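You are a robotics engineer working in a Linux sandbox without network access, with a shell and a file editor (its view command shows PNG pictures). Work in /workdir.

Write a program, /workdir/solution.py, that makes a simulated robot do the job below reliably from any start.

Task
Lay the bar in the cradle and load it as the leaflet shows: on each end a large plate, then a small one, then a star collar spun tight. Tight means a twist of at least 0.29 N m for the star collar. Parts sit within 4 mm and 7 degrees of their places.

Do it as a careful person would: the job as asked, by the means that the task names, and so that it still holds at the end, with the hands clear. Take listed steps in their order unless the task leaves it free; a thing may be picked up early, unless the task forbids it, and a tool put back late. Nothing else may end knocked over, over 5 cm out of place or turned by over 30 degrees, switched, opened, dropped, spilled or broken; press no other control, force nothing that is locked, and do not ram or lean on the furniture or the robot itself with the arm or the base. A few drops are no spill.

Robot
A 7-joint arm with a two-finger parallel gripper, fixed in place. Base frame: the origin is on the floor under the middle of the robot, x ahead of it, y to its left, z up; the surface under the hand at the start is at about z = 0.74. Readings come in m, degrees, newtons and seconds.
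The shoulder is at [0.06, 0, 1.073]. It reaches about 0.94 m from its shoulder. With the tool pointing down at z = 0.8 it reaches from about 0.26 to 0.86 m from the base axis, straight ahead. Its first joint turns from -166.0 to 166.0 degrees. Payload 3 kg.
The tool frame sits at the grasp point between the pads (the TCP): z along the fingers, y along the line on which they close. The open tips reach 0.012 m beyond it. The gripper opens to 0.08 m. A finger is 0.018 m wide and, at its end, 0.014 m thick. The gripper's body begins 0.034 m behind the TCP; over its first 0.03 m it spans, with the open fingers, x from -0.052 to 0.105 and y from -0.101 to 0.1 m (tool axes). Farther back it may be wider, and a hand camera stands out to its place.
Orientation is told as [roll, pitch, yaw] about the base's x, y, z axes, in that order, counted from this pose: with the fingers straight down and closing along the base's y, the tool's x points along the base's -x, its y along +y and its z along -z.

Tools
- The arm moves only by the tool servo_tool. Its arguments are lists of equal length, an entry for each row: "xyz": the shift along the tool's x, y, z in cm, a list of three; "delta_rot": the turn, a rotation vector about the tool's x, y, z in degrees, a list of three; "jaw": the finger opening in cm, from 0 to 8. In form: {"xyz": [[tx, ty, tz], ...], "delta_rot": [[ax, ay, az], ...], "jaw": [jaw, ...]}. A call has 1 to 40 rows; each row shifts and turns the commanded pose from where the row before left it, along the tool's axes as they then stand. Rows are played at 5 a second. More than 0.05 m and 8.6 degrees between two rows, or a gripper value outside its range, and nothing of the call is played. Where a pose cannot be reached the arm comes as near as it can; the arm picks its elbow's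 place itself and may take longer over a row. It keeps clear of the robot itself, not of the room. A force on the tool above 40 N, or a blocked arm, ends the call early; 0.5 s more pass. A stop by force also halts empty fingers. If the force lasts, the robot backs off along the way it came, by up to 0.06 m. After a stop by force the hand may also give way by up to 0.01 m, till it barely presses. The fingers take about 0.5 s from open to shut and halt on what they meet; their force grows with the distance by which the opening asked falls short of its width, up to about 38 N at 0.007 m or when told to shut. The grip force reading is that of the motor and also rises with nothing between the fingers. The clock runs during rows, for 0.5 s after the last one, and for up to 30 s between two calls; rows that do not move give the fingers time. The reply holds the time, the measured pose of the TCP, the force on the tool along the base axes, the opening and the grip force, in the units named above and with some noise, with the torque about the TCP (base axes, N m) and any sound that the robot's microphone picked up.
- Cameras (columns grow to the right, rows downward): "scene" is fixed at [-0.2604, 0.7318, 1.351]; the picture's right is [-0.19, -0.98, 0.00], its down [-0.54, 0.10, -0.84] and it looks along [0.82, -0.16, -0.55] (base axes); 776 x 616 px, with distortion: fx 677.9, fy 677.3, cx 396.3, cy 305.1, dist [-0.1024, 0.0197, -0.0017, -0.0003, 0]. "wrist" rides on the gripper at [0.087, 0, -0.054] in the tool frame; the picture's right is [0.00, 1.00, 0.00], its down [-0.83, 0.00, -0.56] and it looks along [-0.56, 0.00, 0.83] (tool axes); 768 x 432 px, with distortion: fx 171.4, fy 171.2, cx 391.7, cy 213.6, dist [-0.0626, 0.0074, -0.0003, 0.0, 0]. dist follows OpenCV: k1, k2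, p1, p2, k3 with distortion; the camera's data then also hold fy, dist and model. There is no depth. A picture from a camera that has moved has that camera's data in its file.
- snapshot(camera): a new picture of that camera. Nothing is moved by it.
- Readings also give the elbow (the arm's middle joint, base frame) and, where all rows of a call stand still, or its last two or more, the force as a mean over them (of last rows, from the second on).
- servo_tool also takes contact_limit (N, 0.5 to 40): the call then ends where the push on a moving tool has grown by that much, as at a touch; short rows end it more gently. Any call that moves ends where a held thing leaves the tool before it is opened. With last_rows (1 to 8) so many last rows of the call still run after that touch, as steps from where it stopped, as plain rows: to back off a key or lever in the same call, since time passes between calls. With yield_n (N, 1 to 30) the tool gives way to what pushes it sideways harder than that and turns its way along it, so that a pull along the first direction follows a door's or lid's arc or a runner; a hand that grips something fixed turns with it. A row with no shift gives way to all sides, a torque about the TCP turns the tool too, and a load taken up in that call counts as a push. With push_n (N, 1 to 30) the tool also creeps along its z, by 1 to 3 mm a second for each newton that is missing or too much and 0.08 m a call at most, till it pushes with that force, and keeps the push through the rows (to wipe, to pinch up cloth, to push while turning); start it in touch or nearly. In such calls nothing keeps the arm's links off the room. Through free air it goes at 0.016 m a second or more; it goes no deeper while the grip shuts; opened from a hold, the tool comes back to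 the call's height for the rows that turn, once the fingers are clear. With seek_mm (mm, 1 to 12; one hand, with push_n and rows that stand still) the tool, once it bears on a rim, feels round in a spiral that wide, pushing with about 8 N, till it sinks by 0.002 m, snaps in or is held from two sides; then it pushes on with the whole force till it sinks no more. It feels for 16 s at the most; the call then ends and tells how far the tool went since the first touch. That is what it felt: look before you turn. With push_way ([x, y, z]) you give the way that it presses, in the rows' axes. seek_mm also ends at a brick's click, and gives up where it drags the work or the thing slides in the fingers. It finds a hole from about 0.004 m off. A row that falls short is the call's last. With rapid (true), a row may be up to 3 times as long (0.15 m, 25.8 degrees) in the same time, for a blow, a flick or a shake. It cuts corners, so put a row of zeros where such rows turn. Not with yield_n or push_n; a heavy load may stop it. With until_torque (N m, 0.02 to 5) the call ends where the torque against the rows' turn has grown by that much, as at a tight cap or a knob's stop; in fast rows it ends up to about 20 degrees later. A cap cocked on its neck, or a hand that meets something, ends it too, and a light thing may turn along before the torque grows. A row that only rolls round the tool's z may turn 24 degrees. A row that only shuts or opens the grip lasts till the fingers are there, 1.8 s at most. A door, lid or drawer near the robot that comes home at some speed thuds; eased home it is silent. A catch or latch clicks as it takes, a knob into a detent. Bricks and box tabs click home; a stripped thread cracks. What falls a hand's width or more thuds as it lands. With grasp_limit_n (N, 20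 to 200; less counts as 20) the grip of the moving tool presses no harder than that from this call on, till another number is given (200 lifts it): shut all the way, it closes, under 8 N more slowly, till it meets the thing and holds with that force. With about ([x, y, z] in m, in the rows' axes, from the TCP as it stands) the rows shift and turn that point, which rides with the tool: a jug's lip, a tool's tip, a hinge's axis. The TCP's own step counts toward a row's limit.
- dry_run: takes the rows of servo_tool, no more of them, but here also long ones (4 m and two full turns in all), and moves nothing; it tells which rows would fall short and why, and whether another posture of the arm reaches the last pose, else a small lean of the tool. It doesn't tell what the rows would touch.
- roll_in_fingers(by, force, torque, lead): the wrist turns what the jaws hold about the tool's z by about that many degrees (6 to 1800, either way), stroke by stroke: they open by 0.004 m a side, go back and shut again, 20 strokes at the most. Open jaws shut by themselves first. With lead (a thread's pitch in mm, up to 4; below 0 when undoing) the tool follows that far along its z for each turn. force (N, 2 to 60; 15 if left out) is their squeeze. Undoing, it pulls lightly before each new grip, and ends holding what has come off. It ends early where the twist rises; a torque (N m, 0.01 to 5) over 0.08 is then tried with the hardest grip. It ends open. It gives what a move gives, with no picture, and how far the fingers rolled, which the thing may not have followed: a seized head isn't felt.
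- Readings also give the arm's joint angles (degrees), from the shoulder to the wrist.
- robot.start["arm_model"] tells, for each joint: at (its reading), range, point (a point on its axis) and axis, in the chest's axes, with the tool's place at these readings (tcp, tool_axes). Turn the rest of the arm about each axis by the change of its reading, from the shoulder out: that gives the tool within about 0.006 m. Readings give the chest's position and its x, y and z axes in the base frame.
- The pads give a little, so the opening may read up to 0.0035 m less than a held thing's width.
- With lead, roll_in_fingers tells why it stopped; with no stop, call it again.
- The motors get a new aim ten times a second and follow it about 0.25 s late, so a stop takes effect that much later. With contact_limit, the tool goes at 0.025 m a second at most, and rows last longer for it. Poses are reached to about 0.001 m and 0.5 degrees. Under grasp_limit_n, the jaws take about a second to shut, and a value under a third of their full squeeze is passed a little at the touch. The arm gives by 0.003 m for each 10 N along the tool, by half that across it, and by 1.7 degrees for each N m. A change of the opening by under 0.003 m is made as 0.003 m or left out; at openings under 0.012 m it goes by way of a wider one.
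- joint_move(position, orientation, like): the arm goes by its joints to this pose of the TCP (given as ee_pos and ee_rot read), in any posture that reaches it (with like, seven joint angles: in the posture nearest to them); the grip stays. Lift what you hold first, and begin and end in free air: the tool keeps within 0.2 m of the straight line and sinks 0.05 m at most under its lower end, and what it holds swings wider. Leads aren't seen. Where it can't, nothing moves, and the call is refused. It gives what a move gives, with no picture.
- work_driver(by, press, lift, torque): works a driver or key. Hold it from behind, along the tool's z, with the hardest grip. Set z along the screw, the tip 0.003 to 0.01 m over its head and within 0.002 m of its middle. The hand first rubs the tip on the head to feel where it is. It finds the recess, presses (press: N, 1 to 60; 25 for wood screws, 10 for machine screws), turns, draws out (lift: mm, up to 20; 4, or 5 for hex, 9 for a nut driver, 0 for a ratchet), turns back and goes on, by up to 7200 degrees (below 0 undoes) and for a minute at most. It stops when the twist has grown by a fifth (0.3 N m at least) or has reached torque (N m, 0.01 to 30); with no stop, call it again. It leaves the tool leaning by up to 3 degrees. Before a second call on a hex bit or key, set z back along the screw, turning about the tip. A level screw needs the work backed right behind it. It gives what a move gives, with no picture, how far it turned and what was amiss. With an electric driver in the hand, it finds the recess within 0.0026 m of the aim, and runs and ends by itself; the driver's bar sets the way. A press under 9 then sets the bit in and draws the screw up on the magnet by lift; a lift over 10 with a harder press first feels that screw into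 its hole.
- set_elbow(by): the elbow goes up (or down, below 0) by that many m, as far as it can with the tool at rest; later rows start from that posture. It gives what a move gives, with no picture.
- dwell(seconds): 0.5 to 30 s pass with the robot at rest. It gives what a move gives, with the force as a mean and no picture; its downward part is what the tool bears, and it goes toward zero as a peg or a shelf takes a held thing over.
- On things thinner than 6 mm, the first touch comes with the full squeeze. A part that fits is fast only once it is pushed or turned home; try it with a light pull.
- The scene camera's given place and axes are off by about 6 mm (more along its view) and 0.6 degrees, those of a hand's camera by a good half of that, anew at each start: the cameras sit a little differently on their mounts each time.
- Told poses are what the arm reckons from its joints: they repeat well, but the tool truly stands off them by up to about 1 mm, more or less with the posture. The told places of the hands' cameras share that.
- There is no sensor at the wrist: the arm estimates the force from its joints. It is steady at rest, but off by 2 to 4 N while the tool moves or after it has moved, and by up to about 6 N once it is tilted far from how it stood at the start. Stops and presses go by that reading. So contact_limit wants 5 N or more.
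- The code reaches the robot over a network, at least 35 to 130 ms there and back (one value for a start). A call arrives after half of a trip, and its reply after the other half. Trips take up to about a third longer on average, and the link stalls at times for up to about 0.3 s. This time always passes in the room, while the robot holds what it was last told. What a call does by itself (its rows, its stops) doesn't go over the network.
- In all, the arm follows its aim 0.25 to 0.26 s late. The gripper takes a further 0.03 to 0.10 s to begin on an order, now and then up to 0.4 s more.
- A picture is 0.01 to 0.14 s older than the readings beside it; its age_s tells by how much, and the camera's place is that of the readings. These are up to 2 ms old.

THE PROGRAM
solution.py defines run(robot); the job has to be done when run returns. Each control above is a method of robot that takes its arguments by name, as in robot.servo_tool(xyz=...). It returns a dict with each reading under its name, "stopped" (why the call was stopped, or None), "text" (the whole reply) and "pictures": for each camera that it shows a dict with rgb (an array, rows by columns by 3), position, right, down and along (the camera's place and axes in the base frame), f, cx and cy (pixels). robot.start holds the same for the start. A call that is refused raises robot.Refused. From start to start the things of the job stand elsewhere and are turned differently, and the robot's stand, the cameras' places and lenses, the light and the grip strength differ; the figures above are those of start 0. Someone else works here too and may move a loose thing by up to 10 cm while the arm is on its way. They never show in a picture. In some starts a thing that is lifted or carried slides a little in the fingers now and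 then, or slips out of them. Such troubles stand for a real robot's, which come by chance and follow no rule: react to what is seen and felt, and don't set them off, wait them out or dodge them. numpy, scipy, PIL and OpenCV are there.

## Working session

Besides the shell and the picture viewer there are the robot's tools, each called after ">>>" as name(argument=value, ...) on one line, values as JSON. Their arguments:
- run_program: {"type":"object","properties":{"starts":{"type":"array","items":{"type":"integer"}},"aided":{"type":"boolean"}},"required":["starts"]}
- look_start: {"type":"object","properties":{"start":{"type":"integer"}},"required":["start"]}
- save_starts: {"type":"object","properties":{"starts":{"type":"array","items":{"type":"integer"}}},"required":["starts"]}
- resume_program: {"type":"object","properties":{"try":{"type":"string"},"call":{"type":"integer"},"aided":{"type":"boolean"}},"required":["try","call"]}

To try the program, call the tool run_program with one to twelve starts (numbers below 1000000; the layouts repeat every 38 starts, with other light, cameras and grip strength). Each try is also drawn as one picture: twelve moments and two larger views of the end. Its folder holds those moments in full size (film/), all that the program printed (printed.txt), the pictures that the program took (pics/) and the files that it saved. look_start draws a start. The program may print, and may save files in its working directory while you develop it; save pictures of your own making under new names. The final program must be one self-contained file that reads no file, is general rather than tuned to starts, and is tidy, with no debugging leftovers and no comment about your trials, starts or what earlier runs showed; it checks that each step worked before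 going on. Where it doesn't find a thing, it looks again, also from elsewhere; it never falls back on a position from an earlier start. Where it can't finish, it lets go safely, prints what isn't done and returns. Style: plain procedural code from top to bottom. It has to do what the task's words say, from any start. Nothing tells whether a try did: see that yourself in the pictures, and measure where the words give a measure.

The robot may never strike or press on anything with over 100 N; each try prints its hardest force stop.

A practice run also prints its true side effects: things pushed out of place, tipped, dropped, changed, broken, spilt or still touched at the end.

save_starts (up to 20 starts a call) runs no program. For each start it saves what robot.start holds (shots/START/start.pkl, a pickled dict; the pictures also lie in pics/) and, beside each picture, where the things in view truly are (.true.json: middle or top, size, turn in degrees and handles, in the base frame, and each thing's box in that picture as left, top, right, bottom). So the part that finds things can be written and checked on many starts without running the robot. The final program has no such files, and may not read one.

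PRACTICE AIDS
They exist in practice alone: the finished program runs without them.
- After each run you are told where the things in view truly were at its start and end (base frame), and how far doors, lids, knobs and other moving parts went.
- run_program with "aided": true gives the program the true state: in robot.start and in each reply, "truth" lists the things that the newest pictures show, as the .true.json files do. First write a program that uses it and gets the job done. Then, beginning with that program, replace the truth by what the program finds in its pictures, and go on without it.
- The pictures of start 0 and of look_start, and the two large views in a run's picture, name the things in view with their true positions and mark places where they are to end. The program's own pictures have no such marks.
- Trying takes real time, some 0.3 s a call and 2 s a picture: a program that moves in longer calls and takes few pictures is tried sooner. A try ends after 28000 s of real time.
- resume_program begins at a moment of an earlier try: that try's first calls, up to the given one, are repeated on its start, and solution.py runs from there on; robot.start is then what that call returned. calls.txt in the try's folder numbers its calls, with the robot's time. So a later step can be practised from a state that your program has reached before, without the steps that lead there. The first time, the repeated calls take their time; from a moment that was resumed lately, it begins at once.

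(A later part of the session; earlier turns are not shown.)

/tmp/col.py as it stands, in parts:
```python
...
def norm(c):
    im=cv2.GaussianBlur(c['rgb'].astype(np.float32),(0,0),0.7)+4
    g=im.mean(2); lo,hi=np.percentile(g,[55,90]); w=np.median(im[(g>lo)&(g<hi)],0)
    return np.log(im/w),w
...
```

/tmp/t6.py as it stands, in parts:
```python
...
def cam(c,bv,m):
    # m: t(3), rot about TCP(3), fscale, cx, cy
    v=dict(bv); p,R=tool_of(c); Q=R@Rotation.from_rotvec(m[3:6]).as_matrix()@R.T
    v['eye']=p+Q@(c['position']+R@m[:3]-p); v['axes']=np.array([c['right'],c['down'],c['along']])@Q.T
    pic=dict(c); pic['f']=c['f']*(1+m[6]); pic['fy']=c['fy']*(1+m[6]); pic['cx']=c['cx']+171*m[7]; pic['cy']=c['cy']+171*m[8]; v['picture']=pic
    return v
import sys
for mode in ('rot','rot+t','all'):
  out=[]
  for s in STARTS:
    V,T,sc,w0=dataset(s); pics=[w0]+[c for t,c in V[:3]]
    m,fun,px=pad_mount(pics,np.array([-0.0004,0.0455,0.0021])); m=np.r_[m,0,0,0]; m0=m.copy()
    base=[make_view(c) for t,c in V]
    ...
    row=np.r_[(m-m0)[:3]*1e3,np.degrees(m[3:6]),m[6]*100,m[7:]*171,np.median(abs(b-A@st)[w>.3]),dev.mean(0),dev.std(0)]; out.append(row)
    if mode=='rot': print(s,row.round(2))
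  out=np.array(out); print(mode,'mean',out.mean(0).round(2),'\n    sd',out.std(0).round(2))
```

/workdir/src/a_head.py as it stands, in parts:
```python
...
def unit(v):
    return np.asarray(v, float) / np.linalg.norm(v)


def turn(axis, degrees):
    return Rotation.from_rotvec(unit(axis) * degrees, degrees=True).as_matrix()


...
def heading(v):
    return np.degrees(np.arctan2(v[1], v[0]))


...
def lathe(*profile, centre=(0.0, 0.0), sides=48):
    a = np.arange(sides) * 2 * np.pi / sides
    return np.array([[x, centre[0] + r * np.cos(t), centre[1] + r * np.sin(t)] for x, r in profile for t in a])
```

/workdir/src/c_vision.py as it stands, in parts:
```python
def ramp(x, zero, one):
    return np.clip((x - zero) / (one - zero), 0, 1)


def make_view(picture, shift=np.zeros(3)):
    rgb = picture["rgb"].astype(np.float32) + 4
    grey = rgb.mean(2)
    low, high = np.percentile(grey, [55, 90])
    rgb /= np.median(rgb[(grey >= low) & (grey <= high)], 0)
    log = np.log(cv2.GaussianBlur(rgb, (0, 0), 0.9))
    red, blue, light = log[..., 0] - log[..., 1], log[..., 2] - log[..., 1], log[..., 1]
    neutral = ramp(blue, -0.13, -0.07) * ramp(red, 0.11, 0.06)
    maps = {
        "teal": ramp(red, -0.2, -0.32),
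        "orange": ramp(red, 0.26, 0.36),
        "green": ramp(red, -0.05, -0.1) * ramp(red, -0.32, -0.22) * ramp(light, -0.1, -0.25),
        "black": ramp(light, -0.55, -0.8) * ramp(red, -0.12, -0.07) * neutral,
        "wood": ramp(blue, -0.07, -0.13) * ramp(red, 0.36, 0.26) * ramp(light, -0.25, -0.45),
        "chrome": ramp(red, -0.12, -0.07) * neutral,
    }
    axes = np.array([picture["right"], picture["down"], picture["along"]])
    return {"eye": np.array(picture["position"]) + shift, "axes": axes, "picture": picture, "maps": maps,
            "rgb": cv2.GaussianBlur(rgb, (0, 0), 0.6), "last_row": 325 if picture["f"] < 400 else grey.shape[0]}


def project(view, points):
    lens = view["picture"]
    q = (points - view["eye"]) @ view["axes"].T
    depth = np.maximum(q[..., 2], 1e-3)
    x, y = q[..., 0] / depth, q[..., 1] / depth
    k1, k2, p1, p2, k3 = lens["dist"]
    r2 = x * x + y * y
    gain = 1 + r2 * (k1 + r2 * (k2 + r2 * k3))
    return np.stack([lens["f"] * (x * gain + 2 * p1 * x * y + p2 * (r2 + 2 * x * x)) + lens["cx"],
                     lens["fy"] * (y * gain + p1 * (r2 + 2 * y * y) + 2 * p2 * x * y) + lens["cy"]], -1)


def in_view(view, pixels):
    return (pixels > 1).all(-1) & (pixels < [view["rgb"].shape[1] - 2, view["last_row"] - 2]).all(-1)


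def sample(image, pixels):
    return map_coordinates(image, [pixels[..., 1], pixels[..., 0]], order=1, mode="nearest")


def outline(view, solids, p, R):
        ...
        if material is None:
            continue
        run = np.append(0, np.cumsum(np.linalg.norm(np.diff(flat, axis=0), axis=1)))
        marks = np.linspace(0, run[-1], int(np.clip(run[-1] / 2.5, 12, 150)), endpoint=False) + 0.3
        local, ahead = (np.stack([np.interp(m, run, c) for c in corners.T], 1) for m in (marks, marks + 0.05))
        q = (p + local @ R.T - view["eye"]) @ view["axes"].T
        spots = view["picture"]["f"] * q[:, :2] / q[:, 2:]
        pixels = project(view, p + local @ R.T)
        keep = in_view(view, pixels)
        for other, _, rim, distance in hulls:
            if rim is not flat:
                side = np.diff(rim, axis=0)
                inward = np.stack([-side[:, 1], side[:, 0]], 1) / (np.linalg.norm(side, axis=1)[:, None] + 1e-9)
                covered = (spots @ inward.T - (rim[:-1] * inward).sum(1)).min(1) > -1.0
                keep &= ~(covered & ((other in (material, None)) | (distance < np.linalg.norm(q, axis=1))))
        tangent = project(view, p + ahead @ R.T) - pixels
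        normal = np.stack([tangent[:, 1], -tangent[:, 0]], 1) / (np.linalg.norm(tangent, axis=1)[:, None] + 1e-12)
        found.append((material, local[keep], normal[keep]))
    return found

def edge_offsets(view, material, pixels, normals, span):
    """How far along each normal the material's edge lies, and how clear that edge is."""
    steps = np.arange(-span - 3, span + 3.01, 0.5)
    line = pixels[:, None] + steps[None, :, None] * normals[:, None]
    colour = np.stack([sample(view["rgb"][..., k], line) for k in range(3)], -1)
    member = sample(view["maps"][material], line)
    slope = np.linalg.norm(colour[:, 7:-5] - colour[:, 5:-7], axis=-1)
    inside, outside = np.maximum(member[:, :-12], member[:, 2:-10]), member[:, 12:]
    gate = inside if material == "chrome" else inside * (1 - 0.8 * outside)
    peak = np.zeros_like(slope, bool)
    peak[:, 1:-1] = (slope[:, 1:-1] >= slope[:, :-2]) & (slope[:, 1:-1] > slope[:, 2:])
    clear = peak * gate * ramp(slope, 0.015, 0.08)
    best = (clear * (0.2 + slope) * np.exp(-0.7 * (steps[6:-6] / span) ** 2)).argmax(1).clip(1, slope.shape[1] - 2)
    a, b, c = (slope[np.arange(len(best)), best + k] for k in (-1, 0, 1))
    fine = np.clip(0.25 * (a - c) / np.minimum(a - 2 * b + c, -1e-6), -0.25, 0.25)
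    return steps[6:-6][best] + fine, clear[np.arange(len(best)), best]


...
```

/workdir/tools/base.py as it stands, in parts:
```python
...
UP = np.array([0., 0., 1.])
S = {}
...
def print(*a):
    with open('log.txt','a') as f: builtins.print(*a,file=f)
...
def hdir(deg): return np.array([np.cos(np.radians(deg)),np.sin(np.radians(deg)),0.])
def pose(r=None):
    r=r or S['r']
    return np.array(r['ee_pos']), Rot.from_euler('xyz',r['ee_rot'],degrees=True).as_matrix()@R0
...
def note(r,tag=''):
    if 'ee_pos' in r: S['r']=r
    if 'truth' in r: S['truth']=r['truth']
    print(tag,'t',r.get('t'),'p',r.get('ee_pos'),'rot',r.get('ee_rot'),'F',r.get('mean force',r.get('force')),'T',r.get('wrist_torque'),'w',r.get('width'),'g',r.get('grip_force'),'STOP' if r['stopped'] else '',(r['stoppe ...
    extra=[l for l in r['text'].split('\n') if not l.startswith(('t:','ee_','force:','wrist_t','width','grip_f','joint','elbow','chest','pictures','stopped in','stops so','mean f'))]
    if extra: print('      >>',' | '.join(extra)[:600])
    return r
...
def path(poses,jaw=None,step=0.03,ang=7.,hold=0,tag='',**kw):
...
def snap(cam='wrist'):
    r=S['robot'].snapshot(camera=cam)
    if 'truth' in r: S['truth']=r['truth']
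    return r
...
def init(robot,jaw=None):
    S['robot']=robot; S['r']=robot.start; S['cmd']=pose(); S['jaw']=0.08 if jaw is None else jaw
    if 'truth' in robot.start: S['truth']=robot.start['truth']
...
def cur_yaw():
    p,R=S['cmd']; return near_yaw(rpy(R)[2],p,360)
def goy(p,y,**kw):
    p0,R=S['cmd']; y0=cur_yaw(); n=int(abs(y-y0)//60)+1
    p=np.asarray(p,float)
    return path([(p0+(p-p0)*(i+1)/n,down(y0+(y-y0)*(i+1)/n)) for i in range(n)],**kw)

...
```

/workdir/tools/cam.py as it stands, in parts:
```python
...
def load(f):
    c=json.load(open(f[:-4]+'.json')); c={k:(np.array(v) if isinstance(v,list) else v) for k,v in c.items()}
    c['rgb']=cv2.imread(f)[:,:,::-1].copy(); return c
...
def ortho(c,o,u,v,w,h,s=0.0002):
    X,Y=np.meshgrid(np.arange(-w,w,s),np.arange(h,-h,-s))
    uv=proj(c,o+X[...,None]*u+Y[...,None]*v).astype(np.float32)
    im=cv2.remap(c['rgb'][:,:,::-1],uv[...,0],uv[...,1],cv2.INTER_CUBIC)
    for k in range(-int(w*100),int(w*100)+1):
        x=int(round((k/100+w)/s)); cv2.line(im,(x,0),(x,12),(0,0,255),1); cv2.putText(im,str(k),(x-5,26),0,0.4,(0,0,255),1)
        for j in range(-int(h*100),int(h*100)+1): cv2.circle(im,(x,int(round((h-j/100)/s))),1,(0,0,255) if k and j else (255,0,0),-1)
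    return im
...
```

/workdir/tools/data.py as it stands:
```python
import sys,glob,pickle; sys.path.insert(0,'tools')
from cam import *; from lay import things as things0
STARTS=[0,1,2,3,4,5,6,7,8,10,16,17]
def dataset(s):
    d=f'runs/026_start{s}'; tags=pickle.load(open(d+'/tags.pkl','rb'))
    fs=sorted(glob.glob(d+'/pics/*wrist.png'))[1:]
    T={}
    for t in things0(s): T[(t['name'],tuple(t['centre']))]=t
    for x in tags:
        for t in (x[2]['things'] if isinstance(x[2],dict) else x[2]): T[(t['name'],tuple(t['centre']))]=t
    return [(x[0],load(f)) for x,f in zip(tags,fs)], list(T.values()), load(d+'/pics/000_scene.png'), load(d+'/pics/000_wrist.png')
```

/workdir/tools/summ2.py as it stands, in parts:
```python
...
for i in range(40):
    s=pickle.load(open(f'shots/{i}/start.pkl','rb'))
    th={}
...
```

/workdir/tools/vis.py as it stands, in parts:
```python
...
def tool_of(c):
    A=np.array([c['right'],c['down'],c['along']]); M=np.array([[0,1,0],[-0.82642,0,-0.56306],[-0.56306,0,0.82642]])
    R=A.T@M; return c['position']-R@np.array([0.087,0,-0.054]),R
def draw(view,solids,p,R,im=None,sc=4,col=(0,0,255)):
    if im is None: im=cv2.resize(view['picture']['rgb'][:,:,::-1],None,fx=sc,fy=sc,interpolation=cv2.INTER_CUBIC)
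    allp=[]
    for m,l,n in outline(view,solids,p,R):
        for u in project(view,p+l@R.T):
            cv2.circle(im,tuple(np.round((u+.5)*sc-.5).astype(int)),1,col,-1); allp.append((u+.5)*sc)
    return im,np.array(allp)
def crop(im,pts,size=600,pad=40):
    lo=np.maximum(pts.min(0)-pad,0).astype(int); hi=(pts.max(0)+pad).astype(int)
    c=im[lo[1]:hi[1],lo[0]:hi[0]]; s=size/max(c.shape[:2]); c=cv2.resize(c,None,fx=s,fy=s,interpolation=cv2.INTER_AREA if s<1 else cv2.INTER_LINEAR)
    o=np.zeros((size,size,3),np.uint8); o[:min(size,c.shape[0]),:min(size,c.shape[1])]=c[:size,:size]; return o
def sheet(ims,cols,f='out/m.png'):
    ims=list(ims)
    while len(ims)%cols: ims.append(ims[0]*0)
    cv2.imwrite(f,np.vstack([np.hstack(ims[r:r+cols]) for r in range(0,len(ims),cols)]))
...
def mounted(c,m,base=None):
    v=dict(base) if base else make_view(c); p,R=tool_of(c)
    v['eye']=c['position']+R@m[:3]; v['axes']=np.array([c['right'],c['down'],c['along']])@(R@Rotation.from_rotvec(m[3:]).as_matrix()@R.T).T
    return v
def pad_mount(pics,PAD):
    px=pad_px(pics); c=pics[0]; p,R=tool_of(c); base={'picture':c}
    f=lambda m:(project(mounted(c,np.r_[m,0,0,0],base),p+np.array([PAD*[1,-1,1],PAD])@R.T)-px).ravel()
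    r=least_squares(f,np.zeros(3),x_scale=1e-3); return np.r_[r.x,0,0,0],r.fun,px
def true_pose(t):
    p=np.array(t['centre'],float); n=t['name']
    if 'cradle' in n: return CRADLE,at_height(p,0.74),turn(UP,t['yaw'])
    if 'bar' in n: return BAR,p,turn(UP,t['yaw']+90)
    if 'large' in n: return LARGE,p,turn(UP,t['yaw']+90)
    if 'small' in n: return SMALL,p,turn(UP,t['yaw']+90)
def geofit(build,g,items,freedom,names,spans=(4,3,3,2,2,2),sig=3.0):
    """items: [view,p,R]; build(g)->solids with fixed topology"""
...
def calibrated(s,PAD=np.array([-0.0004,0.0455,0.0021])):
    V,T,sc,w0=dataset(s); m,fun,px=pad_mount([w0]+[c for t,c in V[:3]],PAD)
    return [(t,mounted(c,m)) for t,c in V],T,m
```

View /workdir/out/m.png

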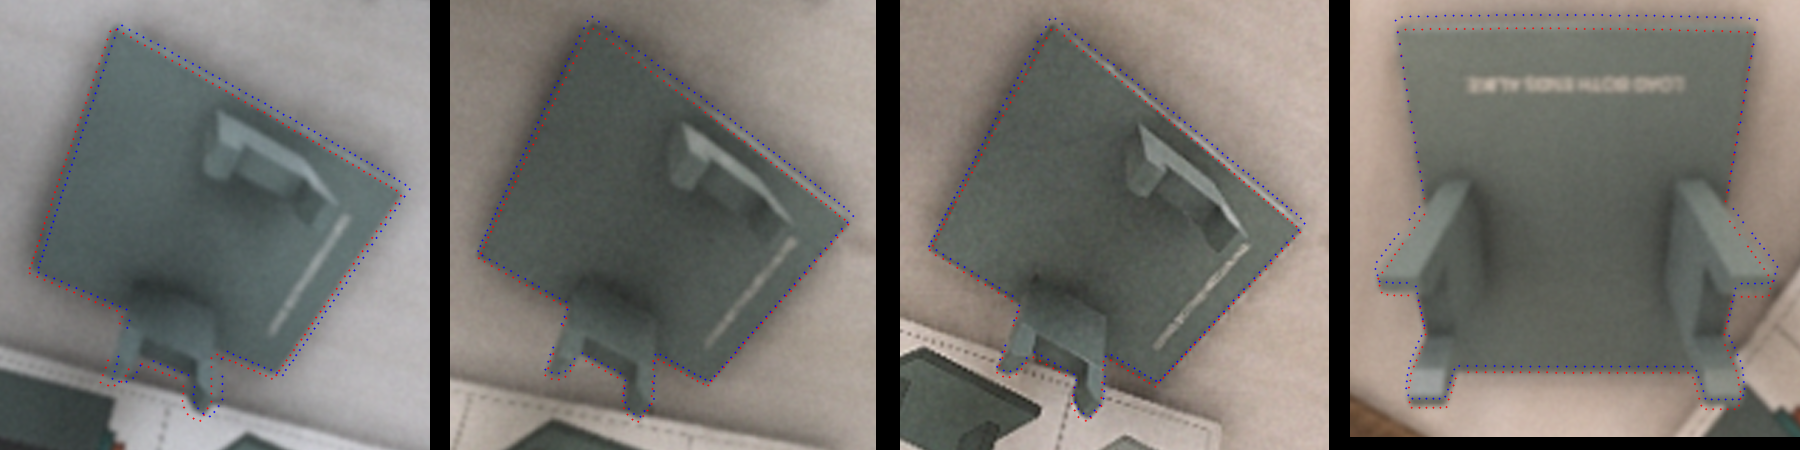

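```bash
cd /workdir && python3 - <<'E'
import re
s=open('src/c_vision.py').read()
s=s.replace("keep = in_view(view, pixels)\n","keep = in_view(view, pixels) & (p[2] + local @ R[2] > TABLE + 0.004)\n")
open('src/c_vision.py','w').write(s)
import sys; sys.path.insert(0,'tools')
from cam import *; import pickle
from scipy.spatial.transform import Rotation as Rot
o=[]
for i in range(40):
    st=pickle.load(open(f'shots/{i}/start.pkl','rb')); c=st['pictures']['wrist']
    R=Rot.from_euler('xyz',st['ee_rot'],degrees=True).as_matrix()@np.diag([-1,1,-1.])
    o.append(np.r_[R.T@(np.array(c['position'])-st['ee_pos'])*1e3,R.T@c['along'],R.T@c['right']])
print(np.mean(o,0),np.std(o,0))
E
sed -i 's/np.array(\[0.087,0,-0.054\])/np.array([0.0866,0,-0.0535])/' tools/vis.py
sed -i "s/for mode in ('rot','rot+t','all')/for mode in ('rot','rot+t')/; s/if mode=='rot': print/if 0: print/" /tmp/t6.py; python3 /tmp/t6.py; sed -i 's/+ lens\["cx"\]/+ lens["cx"] - 0.5/; s/+ lens\["cy"\]/+ lens["cy"] - 0.5/' src/c_vision.py; python3 /tmp/t6.py
```

```text
[ 86.6332  -0.0057 -53.2628  -0.5623  -0.0002   0.8269  -0.0002   1.       0.0001] [0.4531 0.3956 0.2841 0.0008 0.0009 0.0005 0.0009 0.     0.0009]
rot mean [ 0.    0.    0.   -0.16 -0.08 -0.08  0.    0.    0.    0.33  0.14  0.16  0.67  0.67] 
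    sd [0.   0.   0.   0.17 0.26 0.22 0.   0.   0.   0.02 0.55 0.94 0.34 0.42]
rot+t mean [-0.24  0.08  0.24 -0.16 -0.01 -0.1   0.    0.    0.    0.31  0.09  0.18  0.64  0.73] 
    sd [0.49 0.53 0.43 0.2  0.28 0.23 0.   0.   0.   0.03 0.61 0.84 0.36 0.46]
rot mean [ 0.    0.    0.   -0.12  0.02 -0.07  0.    0.    0.    0.32  0.05  0.16  0.67  0.74] 
    sd [0.   0.   0.   0.17 0.26 0.23 0.   0.   0.   0.03 0.63 0.92 0.38 0.49]
rot+t mean [-0.19 -0.19  0.43 -0.14  0.08 -0.09  0.    0.    0.    0.3   0.14  0.1   0.62  0.73] 
    sd [0.5  0.53 0.43 0.2  0.27 0.23 0.   0.   0.   0.03 0.62 0.82 0.37 0.45]
```

```bash
cd /workdir && sed -i 's/+ lens\["cx"\] - 0.5/+ lens["cx"]/; s/+ lens\["cy"\] - 0.5/+ lens["cy"]/' src/c_vision.py && python3 - <<'E'
import sys,re,glob; sys.path.insert(0,'tools')
from cam import *; import pickle
from scipy.spatial.transform import Rotation as Rot
for s in (0,1,2,3,5,8,16):
    L=[l for l in open(f'runs/026_start{s}/log.txt') if ' p [' in l]
    P=[(np.array(eval(re.search(r' p (\[.*?\])',l).group(1))),eval(re.search(r'rot (\[.*?\])',l).group(1))) for l in L]
    o=[]
    for f in sorted(glob.glob(f'runs/026_start{s}/pics/*wrist.json'))[1:]:
        c=json.load(open(f)); best=None
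        for p,r in P:
            R=Rot.from_euler('xyz',r,degrees=True).as_matrix()@np.diag([-1,1,-1.]); d=R.T@(np.array(c['position'])-p)*1e3
            e=np.linalg.norm(d-[86.6,0,-53.3])
            if e<3: best=d
        if best is not None: o.append(best)
    print(s,len(o),np.mean(o,0).round(2),np.std(o,0).round(2))
E
```

```text
0 11 [ 86.67  -0.37 -53.44] [0.28 0.3  0.13]
1 10 [ 86.92   0.31 -53.29] [0.41 0.24 0.14]
2 11 [ 86.77  -0.16 -53.25] [0.4  0.61 0.2 ]
3 11 [ 86.96  -0.08 -53.25] [0.42 0.45 0.11]
5 10 [ 87.07  -0.19 -53.2 ] [0.34 0.54 0.16]
8 10 [ 86.19  -0.02 -53.22] [0.35 0.38 0.19]
16 10 [ 86.37   0.24 -53.24] [0.27 0.37 0.17]
```

```bash
cd /workdir && sed -i 's/np.array(\[0.0866,0,-0.0535\])/np.array([0.0866,0,-0.0533])/; s/\[-0.82642,0,-0.56306\],\[-0.56306,0,0.82642\]/[-0.82692,0,-0.56232],[-0.56232,0,0.82692]/' tools/vis.py && python3 /tmp/t6.py && python3 - <<'E'
s=open('/tmp/t6.py').read()
s=s.replace("V,T,sc,w0=dataset(s);","""V,T,sc,w0=dataset(s); fix(s,V);""").replace("import sys\n","""import sys,re
def fix(s,V):
    L=[l for l in open(f'runs/026_start{s}/log.txt') if ' p [' in l]
    P=[(np.array(eval(re.search(r' p (\\[.*?\\])',l).group(1))),eval(re.search(r'rot (\\[.*?\\])',l).group(1))) for l in L]
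    M=np.array([[0,1,0],[-0.82692,0,-0.56232],[-0.56232,0,0.82692]])
    for t,c in V:
        best=None
        for p,r in P:
            R=Rotation.from_euler('xyz',r,degrees=True).as_matrix()@np.diag([-1,1,-1.]); e=p+R@[0.0866,0,-0.0533]
            if np.linalg.norm(e-c['position'])<0.003: best=(e,R)
        if best: c['position']=best[0]; c['right'],c['down'],c['along']=M@best[1].T
""")
open('/tmp/t6b.py','w').write(s)
E
python3 /tmp/t6b.py
```

```text
rot mean [ 0.    0.    0.   -0.17 -0.07 -0.09  0.    0.    0.    0.33  0.14  0.18  0.68  0.72] 
    sd [0.   0.   0.   0.17 0.26 0.23 0.   0.   0.   0.02 0.57 0.94 0.35 0.41]
rot+t mean [-0.18  0.08  0.52 -0.16 -0.01 -0.1   0.    0.    0.    0.31  0.09  0.18  0.64  0.73] 
    sd [0.49 0.53 0.43 0.2  0.28 0.23 0.   0.   0.   0.03 0.6  0.84 0.37 0.46]
rot mean [ 0.    0.    0.   -0.14 -0.08 -0.07  0.    0.    0.    0.34  0.1   0.28  0.63  0.79] 
    sd [0.   0.   0.   0.17 0.27 0.23 0.   0.   0.   0.03 0.53 0.57 0.34 0.44]
rot+t mean [-0.19  0.07  0.58 -0.12 -0.   -0.08  0.    0.    0.    0.31  0.04  0.24  0.63  0.77] 
    sd [0.55 0.47 0.43 0.19 0.3  0.25 0.   0.   0.   0.03 0.55 0.47 0.31 0.41]
```

```bash
cd /workdir && sed -i 's/\[-0.0004,0.0455,0.0021\]/[-0.0006,0.0455,0.0026]/' tools/vis.py /tmp/t6.py && cat > exp.py <<'E'
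def run(robot):
    init(robot,0.08)
    p0=pose()[0]; goy(p0*[1,1,0]+[0,0,1.0],cur_yaw()); tags=[]
    def look(tag):
        path([S['cmd']],hold=2); r=snap(); tags.append((tag,S['r']['ee_pos'],S['r']['ee_rot'],r['truth']))
    c=np.array([0.417,0.559,0])
    for y in (135,90,45,0):
        goy(c+[-0.05,-0.05,1.0],y); look('cal')
    s=np.array([0.583,0.413,0]); 
    for y,off in ((33,0.05),(123,0.04),(-57,0.04)):
        goy(s+[0,0,0.95],y); goy(s+hdir(y)*off*(y!=-57)+[0,0,0.83 if y!=-57 else 0.9],y); look('stand'); goy(s+[0,0,0.95],y)
    for y in (45,135):
        goy(c+hdir(-45)*0.11+[0,0,0.93],y); goy(c+hdir(-45)*0.11+[0,0,0.885],y); look('bell');goy(c+hdir(-45)*0.11+[0,0,0.93],y)
    pickle.dump(tags,open('tags.pkl','wb'))
E
cat tools/base.py exp.py > solution.py
```

```text
(no output)
```

>>> resume_program(try="021_start37", call=458, aided=true)

```text
start 37: the program ran to its end; ended at 803 s after 38 calls; force stops 0; side effects: none; picture: runs/030_start37/film.png
truly, at the start (base frame, m): dumbbell cradle middle [0.417, 0.559, 0.788], turned -45.0 degrees; dumbbell bar middle [0.347, 0.44, 0.762], turned -129.0 degrees; large weight plate middle [0.205, 0.625, 0.794], turned 53.0 degrees; small weight plate middle [0.165, 0.659, 0.784], turned -127.0 degrees; large weight plate middle [0.556, 0.458, 0.794], turned -147.0 degrees; small weight plate middle [0.582, 0.412, 0.784], turned 33.0 degrees; star collar middle [0.123, 0.689, 0.772], turned 136.0 degrees; star collar middle [0.611, 0.369, 0.772], turned -64.0 degrees; plate stand middle [0.583, 0.413, 0.751], turned -57.0 degrees
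truly, at the end (base frame, m): dumbbell cradle middle [0.416, 0.558, 0.788], turned -44.0 degrees; dumbbell bar middle [0.415, 0.559, 0.825], turned -134.0 degrees; large weight plate middle [0.367, 0.606, 0.824], turned 46.0 degrees; small weight plate middle [0.358, 0.615, 0.824], turned -134.0 degrees; large weight plate middle [0.463, 0.512, 0.824], turned -134.0 degrees; small weight plate middle [0.472, 0.503, 0.824], turned -134.0 degrees; star collar middle [0.347, 0.625, 0.825], turned -134.0 degrees; star collar middle [0.483, 0.493, 0.825], turned 46.0 degrees; plate stand middle [0.583, 0.414, 0.751], turned -57.0 degrees; leaflet middle [0.575, 0.697, 0.873], turned -43.0 degrees; plate stand middle [0.164, 0.658, 0.751], turned -37.0 degrees
```

```bash
cd /workdir && cat >> tools/vis.py <<'E'
MC=np.array([[0,1,0],[-0.82692,0,-0.56232],[-0.56232,0,0.82692]])
def run30():
    d='runs/030_start37'; tags=pickle.load(open(d+'/tags.pkl','rb')); fs=sorted(glob.glob(d+'/pics/*wrist.png'))[-len(tags):]
    P=[load(f) for f in fs]; m,_,_=pad_mount(P[:4],np.array([-0.0006,0.0455,0.0026]))
    return [(t[0],mounted(c,m),t[3]) for t,c in zip(tags,P)],m
E
cat > /tmp/t8.py <<'E'
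exec(open('tools/vis.py').read())
V,m=run30(); print(m); ims=[]
for k in (4,5):
    v=V[k][1]; t=[t for t in V[k][2] if 'stand' in t['name']][0] if isinstance(V[k][2],list) else None; print(t)
    c=dict(v['picture']); c['position']=v['eye']
    for z in (0.762,0.748): ims.append(ortho(c,np.array([0.583,0.413,z]),hdir(-57),hdir(33),0.09,0.055,0.00022))
sheet(ims,2)
E
python3 /tmp/t8.py
```

```text
[-0.0036  0.0016 -0.0021  0.      0.      0.    ]
{'name': 'plate stand', 'centre': [0.583, 0.414, 0.751], 'size': [0.16, 0.09, 0.022], 'yaw': -57.0, 'tilt': 0, 'foot_top_z': [0.74, 0.762]}
{'name': 'plate stand', 'centre': [0.583, 0.414, 0.751], 'size': [0.16, 0.09, 0.022], 'yaw': -57.0, 'tilt': 0, 'foot_top_z': [0.74, 0.762]}
```

View /workdir/out/m.png

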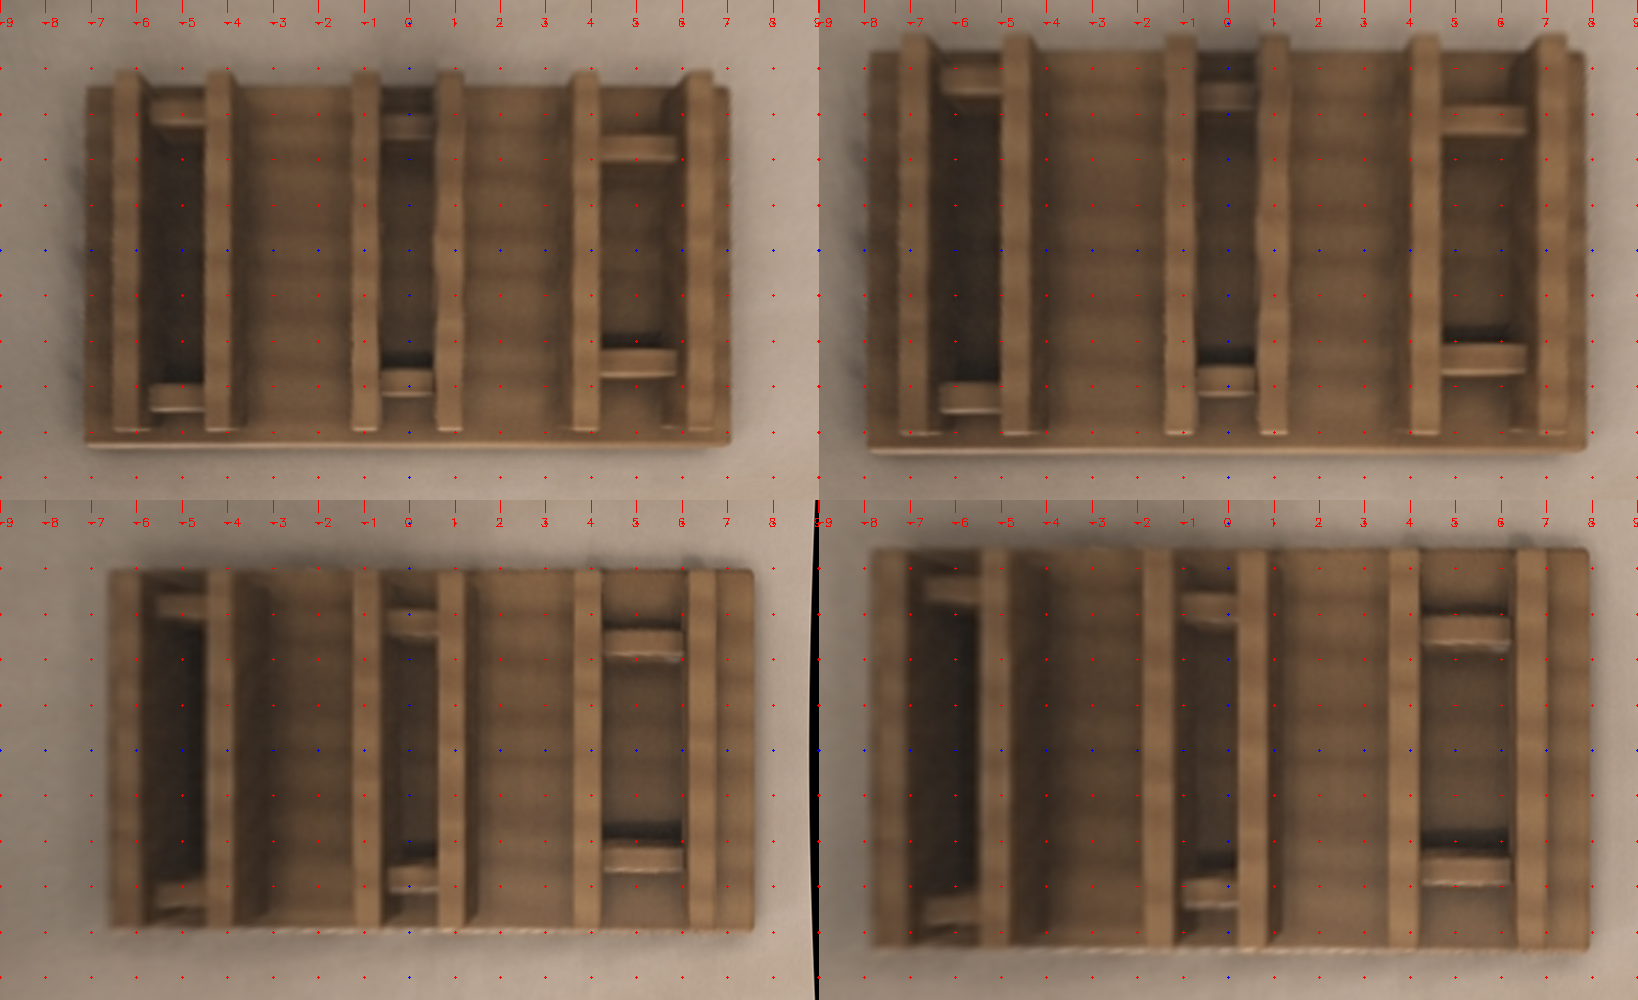

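```bash
cd /workdir && cat > /tmp/t8.py <<'E'
exec(open('tools/vis.py').read())
V,m=run30(); ims=[]
v=V[7][1]; c=dict(v['picture']); c['position']=v['eye']; u=hdir(-44); C=np.array([0.415,0.559,0.825])
ray=unit(C+u*0.095-v['eye']); w=unit(np.cross(ray,u))
ims.append(ortho(c,C+u*0.085,u,w,0.04,0.04,0.0001))
v=V[8][1]; c=dict(v['picture']); c['position']=v['eye']
ims.append(ortho(c,C+u*0.098,np.cross(UP,u),UP,0.04,0.04,0.0001))
sheet(ims,2)
E
python3 /tmp/t8.py
```

```text
(no output)
```

View /workdir/out/m.png

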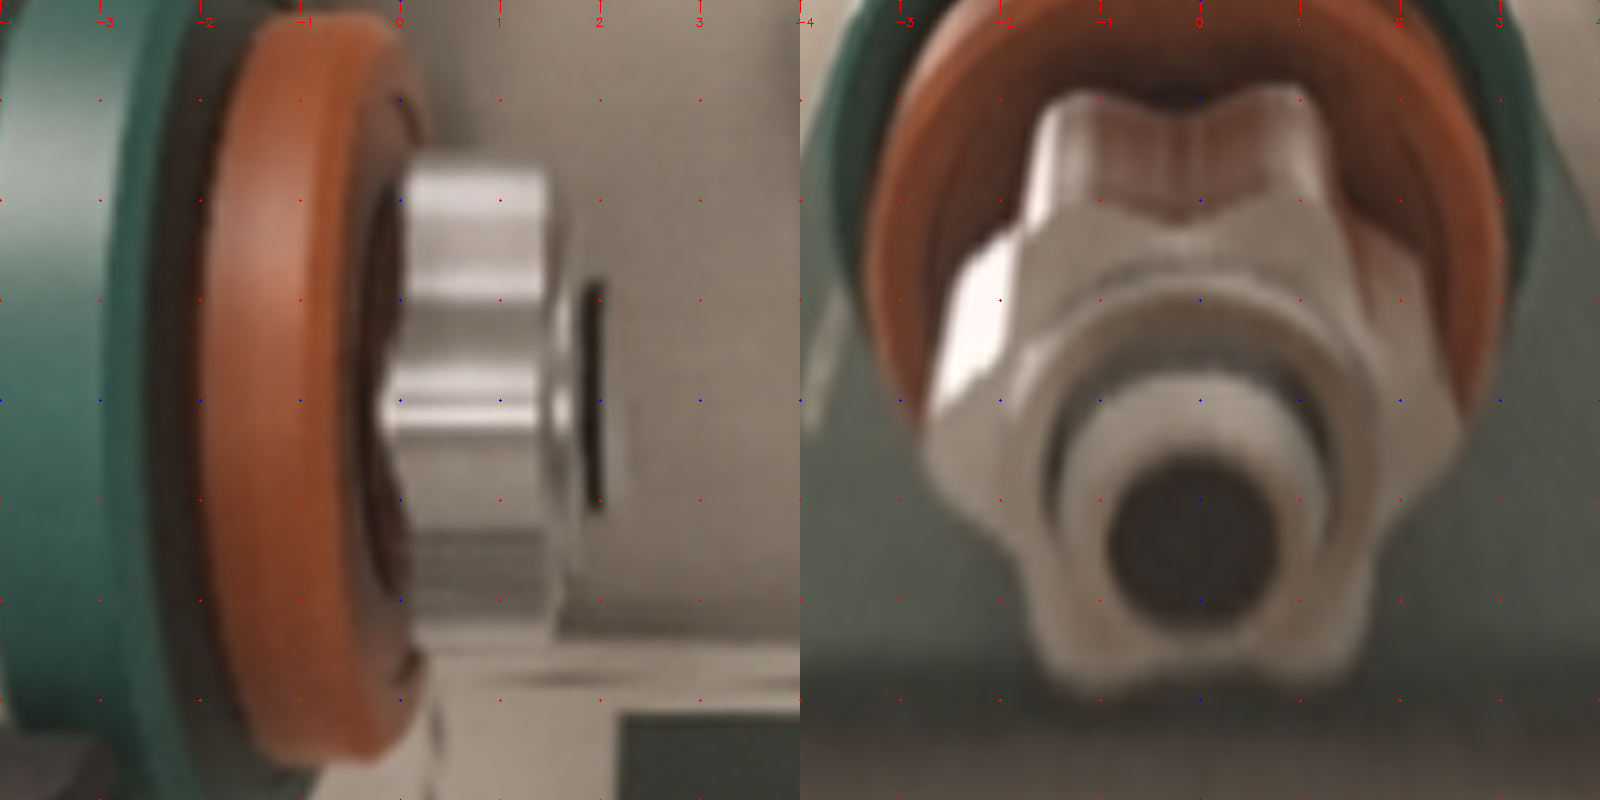

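```bash
cd /workdir && python3 - <<'E'
s=open('src/c_vision.py').read()
s=s.replace("            if rim is not flat:\n","            if rim is not flat and \"mark\" not in (material, other):\n")
s=s.replace("""    member = sample(view["maps"][material], line)
""","""    member = sample(view["maps"][material], line) if material in view["maps"] else np.ones(line.shape[:2])
""")
s=s.replace("""gate = inside if material == "chrome" else inside * (1 - 0.8 * outside)""","""gate = inside * (1 - 0.8 * outside) if material in view["maps"] else inside""")
s=s.replace("""        "chrome": ramp(red, -0.12, -0.07) * neutral,\n""","")
open('src/c_vision.py','w').write(s)
E
cat > /tmp/t9.py <<'E'
exec(open('tools/vis.py').read())
V30,m=run30(); items=[]
def bcol(g,marks=True):
    r0,a,x0,x1,xh,rh,rb=g; so=[]
    for k in range(6):
        t=np.radians(60*k+np.linspace(-30,30,11)); r=r0+a*np.cos(6*t)
        so.append(('chrome',np.array([[x,y,z] for x in (x0,x1) for y,z in [(0,0)]+list(zip(r*np.cos(t),r*np.sin(t)))])))
    so.append(('chrome',lathe((x1,rh),(xh,rh))))
    if marks: so+=[('mark',lathe((xh,rb)))]
    return so
g0=np.array([22.8,2.7,-9,5,9,17.5,13.8]); fr=[2,2,2,2,2,2]
u=hdir(-45); C=np.array([0.417,0.5585,0.825])
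for k,ax in ((123,.1287),(126,.1287),(128,.1068)):
    v=mounted(load(f'runs/021_start37/pics/{k}_wrist.png'),m); items.append([v,C+u*ax,turn(UP,-45)])
v=mounted(load(f'runs/021_start37/pics/120_wrist.png'),m); tp,tR=tool_of(v['picture']); items.append([v,tp+tR[:,2]*0.005,turn(UP,heading(tR[:,0]))])
items.append([V30[8][1],np.array([0.483,0.493,0.825]),turn(UP,-44)]); items.append([V30[7][1],np.array([0.483,0.493,0.825]),turn(UP,-44)])
for s in STARTS:
    V,T,mm=calibrated(s)
    for tag,v in V:
        if tag=='collar':
            tp,tR=tool_of(v['picture']); t=min([t for t in T if 'collar' in t['name']],key=lambda t:np.linalg.norm(t['centre']-tp))
            L=min([t for t in T if 'large' in t['name']],key=lambda t:np.linalg.norm(t['centre']-tp)); a=hdir(L['yaw']+90); a*=np.sign(a@tR[:,0])
            items.append([v,np.array(t['centre']),turn(UP,heading(a))])
p0=[i[1].copy() for i in items]
g=geofit(bcol,g0,items,fr,'r0 a x0 x1 xh rh rb',spans=(3,3,2,2,2),sig=1.0)
for it,p in zip(items,p0): print((it[2].T@(it[1]-p)*1e3).round(1),end=' ')
sheet([crop(*draw(v,bcol(g*1e-3),p,R,sc=6),380) for v,p,R in items[:15]],5)
E
python3 /tmp/t9.py
```

```text
{'r0': 23.07, 'a': 3.0, 'x0': -7.52, 'x1': 4.88, 'xh': 7.92, 'rh': 17.5, 'rb': 14.08} mad 0.3
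[ 1.  -0.1 -0.3] [ 1.  -0.1 -0.3] [ 0.7  0.1 -0.5] [ 1.3 -0.6 -0.6] [ 1.2 -0.8 -0.5] [1.5 1.2 0.9] [ 1.6  1.4 -0.3] [ 1.   0.7 -1.3] [-0.1  1.1  0.7] [ 0.3 -0.1  0.8] [ 0.8 -0.2  0.1] [ 0.8 -0.1  0.3] [ 0.5  0.8 -1. ] [ 0.7 -0.1  0.3] [ 0.6 -0.8 -1. ] [ 0.5 -0.3  0.2] [ 0.2  0.7 -0.9] [ 0.3  0.4 -0.2] [-0.2 -0.1 -0.5] [-0.2  0.6 -0.3] [ 0.3  0.1 -0.8] 
```

View /workdir/out/m.png

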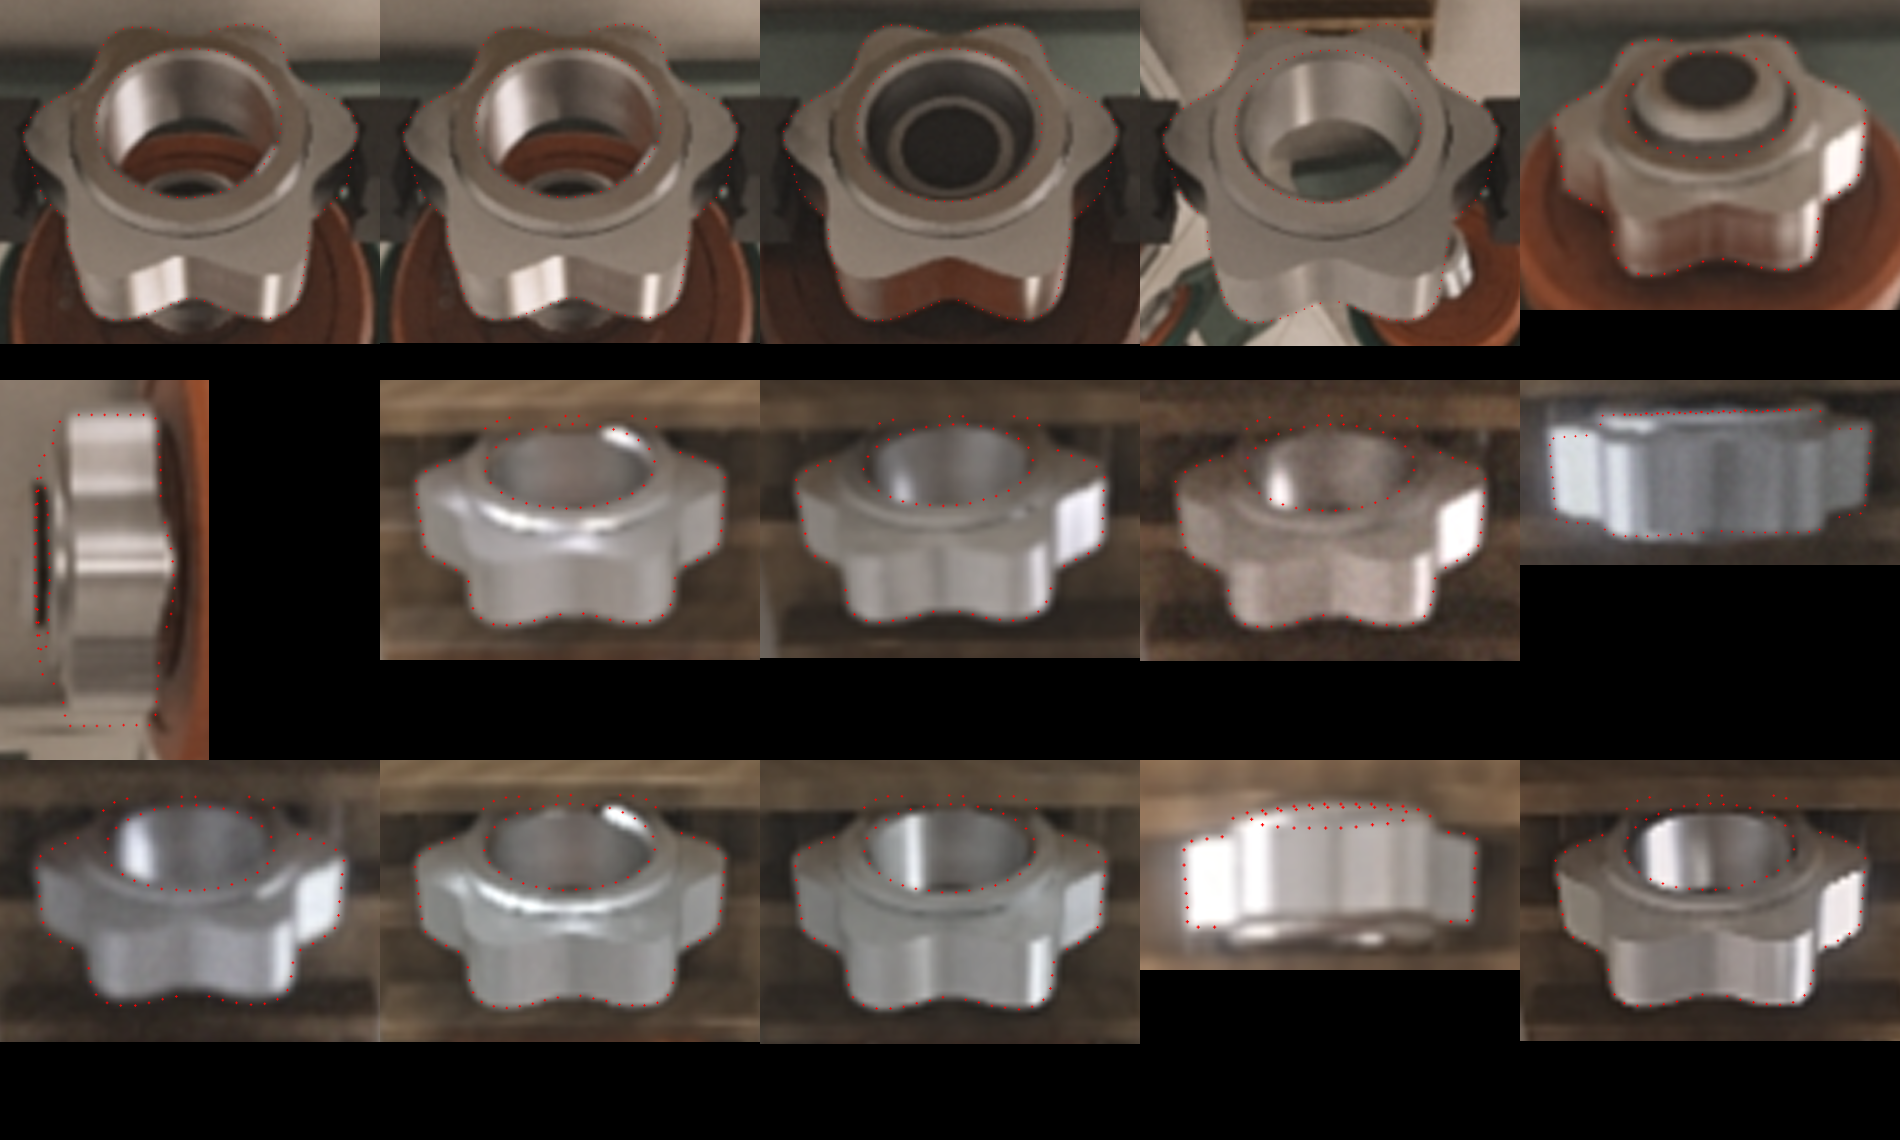

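```bash
cd /workdir && cat > /tmp/t10.py <<'E'
exec(open('tools/vis.py').read())
V30,m=run30()
L=lambda k:mounted(load(f'runs/021_start37/pics/{k:03d}_wrist.png'),m)
u=hdir(-45); C=np.array([0.417,0.5585,0.825])
def bbar(g):
    rg,x0,x1,rf,rt,xe=g; so=[("black",lathe((-x0,rg),(x0,rg)))]
    for s in(-1,1): so+=[("chrome",lathe((s*x0,rf),(s*x1,rf))),("chrome",lathe((s*x1,rt),(s*xe,rt)))]
    return so
items=[[L(k),C.copy(),turn(UP,-45)] for k in (18,27,29)]
DS={s:calibrated(s) for s in STARTS}
for s,(V,T,mm) in DS.items():
    so,p,R=true_pose([t for t in T if 'bar' in t['name']][0]); items.append([V[6][1],p,R])
geofit(bbar,[14,55.5,61,22,12.5,108],items,[2,2,1,0,1,2],'rg x0 x1 rf rt xe',spans=(3,3,2,2,2),sig=1.)
for nm,mat,g0,ks in (('large','teal',[46,6.5,1.5],(27,29,47,49)),('small','orange',[36.5,6,1.5],(67,69,95,97))):
    def bp(g):
        r,h,c=g; return [(mat,lathe((-h,r-c),(c-h,r),(h-c,r),(h,r-c)))]
    items=[]
    for k in ks:
        v=L(k); tp,tR=tool_of(v['picture']); items.append([v,tp+tR[:,2]*(0.037 if nm=='large' else 0.028),turn(UP,heading(tR[:,1]))])
    n=len(items); p0=[i[1].copy() for i in items]
    for s,(V,T,mm) in DS.items():
        for tag,v in V:
            if tag in('large','cradle'):
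                for t in T:
                    if nm in t['name'] and np.linalg.norm((t['centre']-v['eye'])[:2])<0.22: items.append([v,*true_pose(t)[1:]])
    g=geofit(bp,g0,items,[2,2,1,0,2,2],'r h c',spans=(3,3,2,2),sig=1.)
    for it,p in zip(items[:n],p0):
        p1,R1,sh=fit([it[0]],bp(g*1e-3),p,it[2],[1,4,4,0,3,3]); print((it[2].T@(p1-p)*1e3).round(1),round(sh,2),end=' ')
    print()
st=pickle.load(open('shots/0/start.pkl','rb')); am=st['arm_model']; print(am if len(str(am))<1500 else str(am)[:1500])
E
python3 /tmp/t10.py
```

```text
{'rg': 13.89, 'x0': 55.77, 'x1': 61.15, 'rf': 21.48, 'rt': 11.81, 'xe': 107.76} mad 0.25Traceback (most recent call last):
  File "/tmp/t10.py", line 26, in <module>
    g=geofit(bp,g0,items,[2,2,1,0,2,2],'r h c',spans=(3,3,2,2),sig=1.)
  File "<string>", line 72, in geofit
ValueError: need at least one array to concatenate
```

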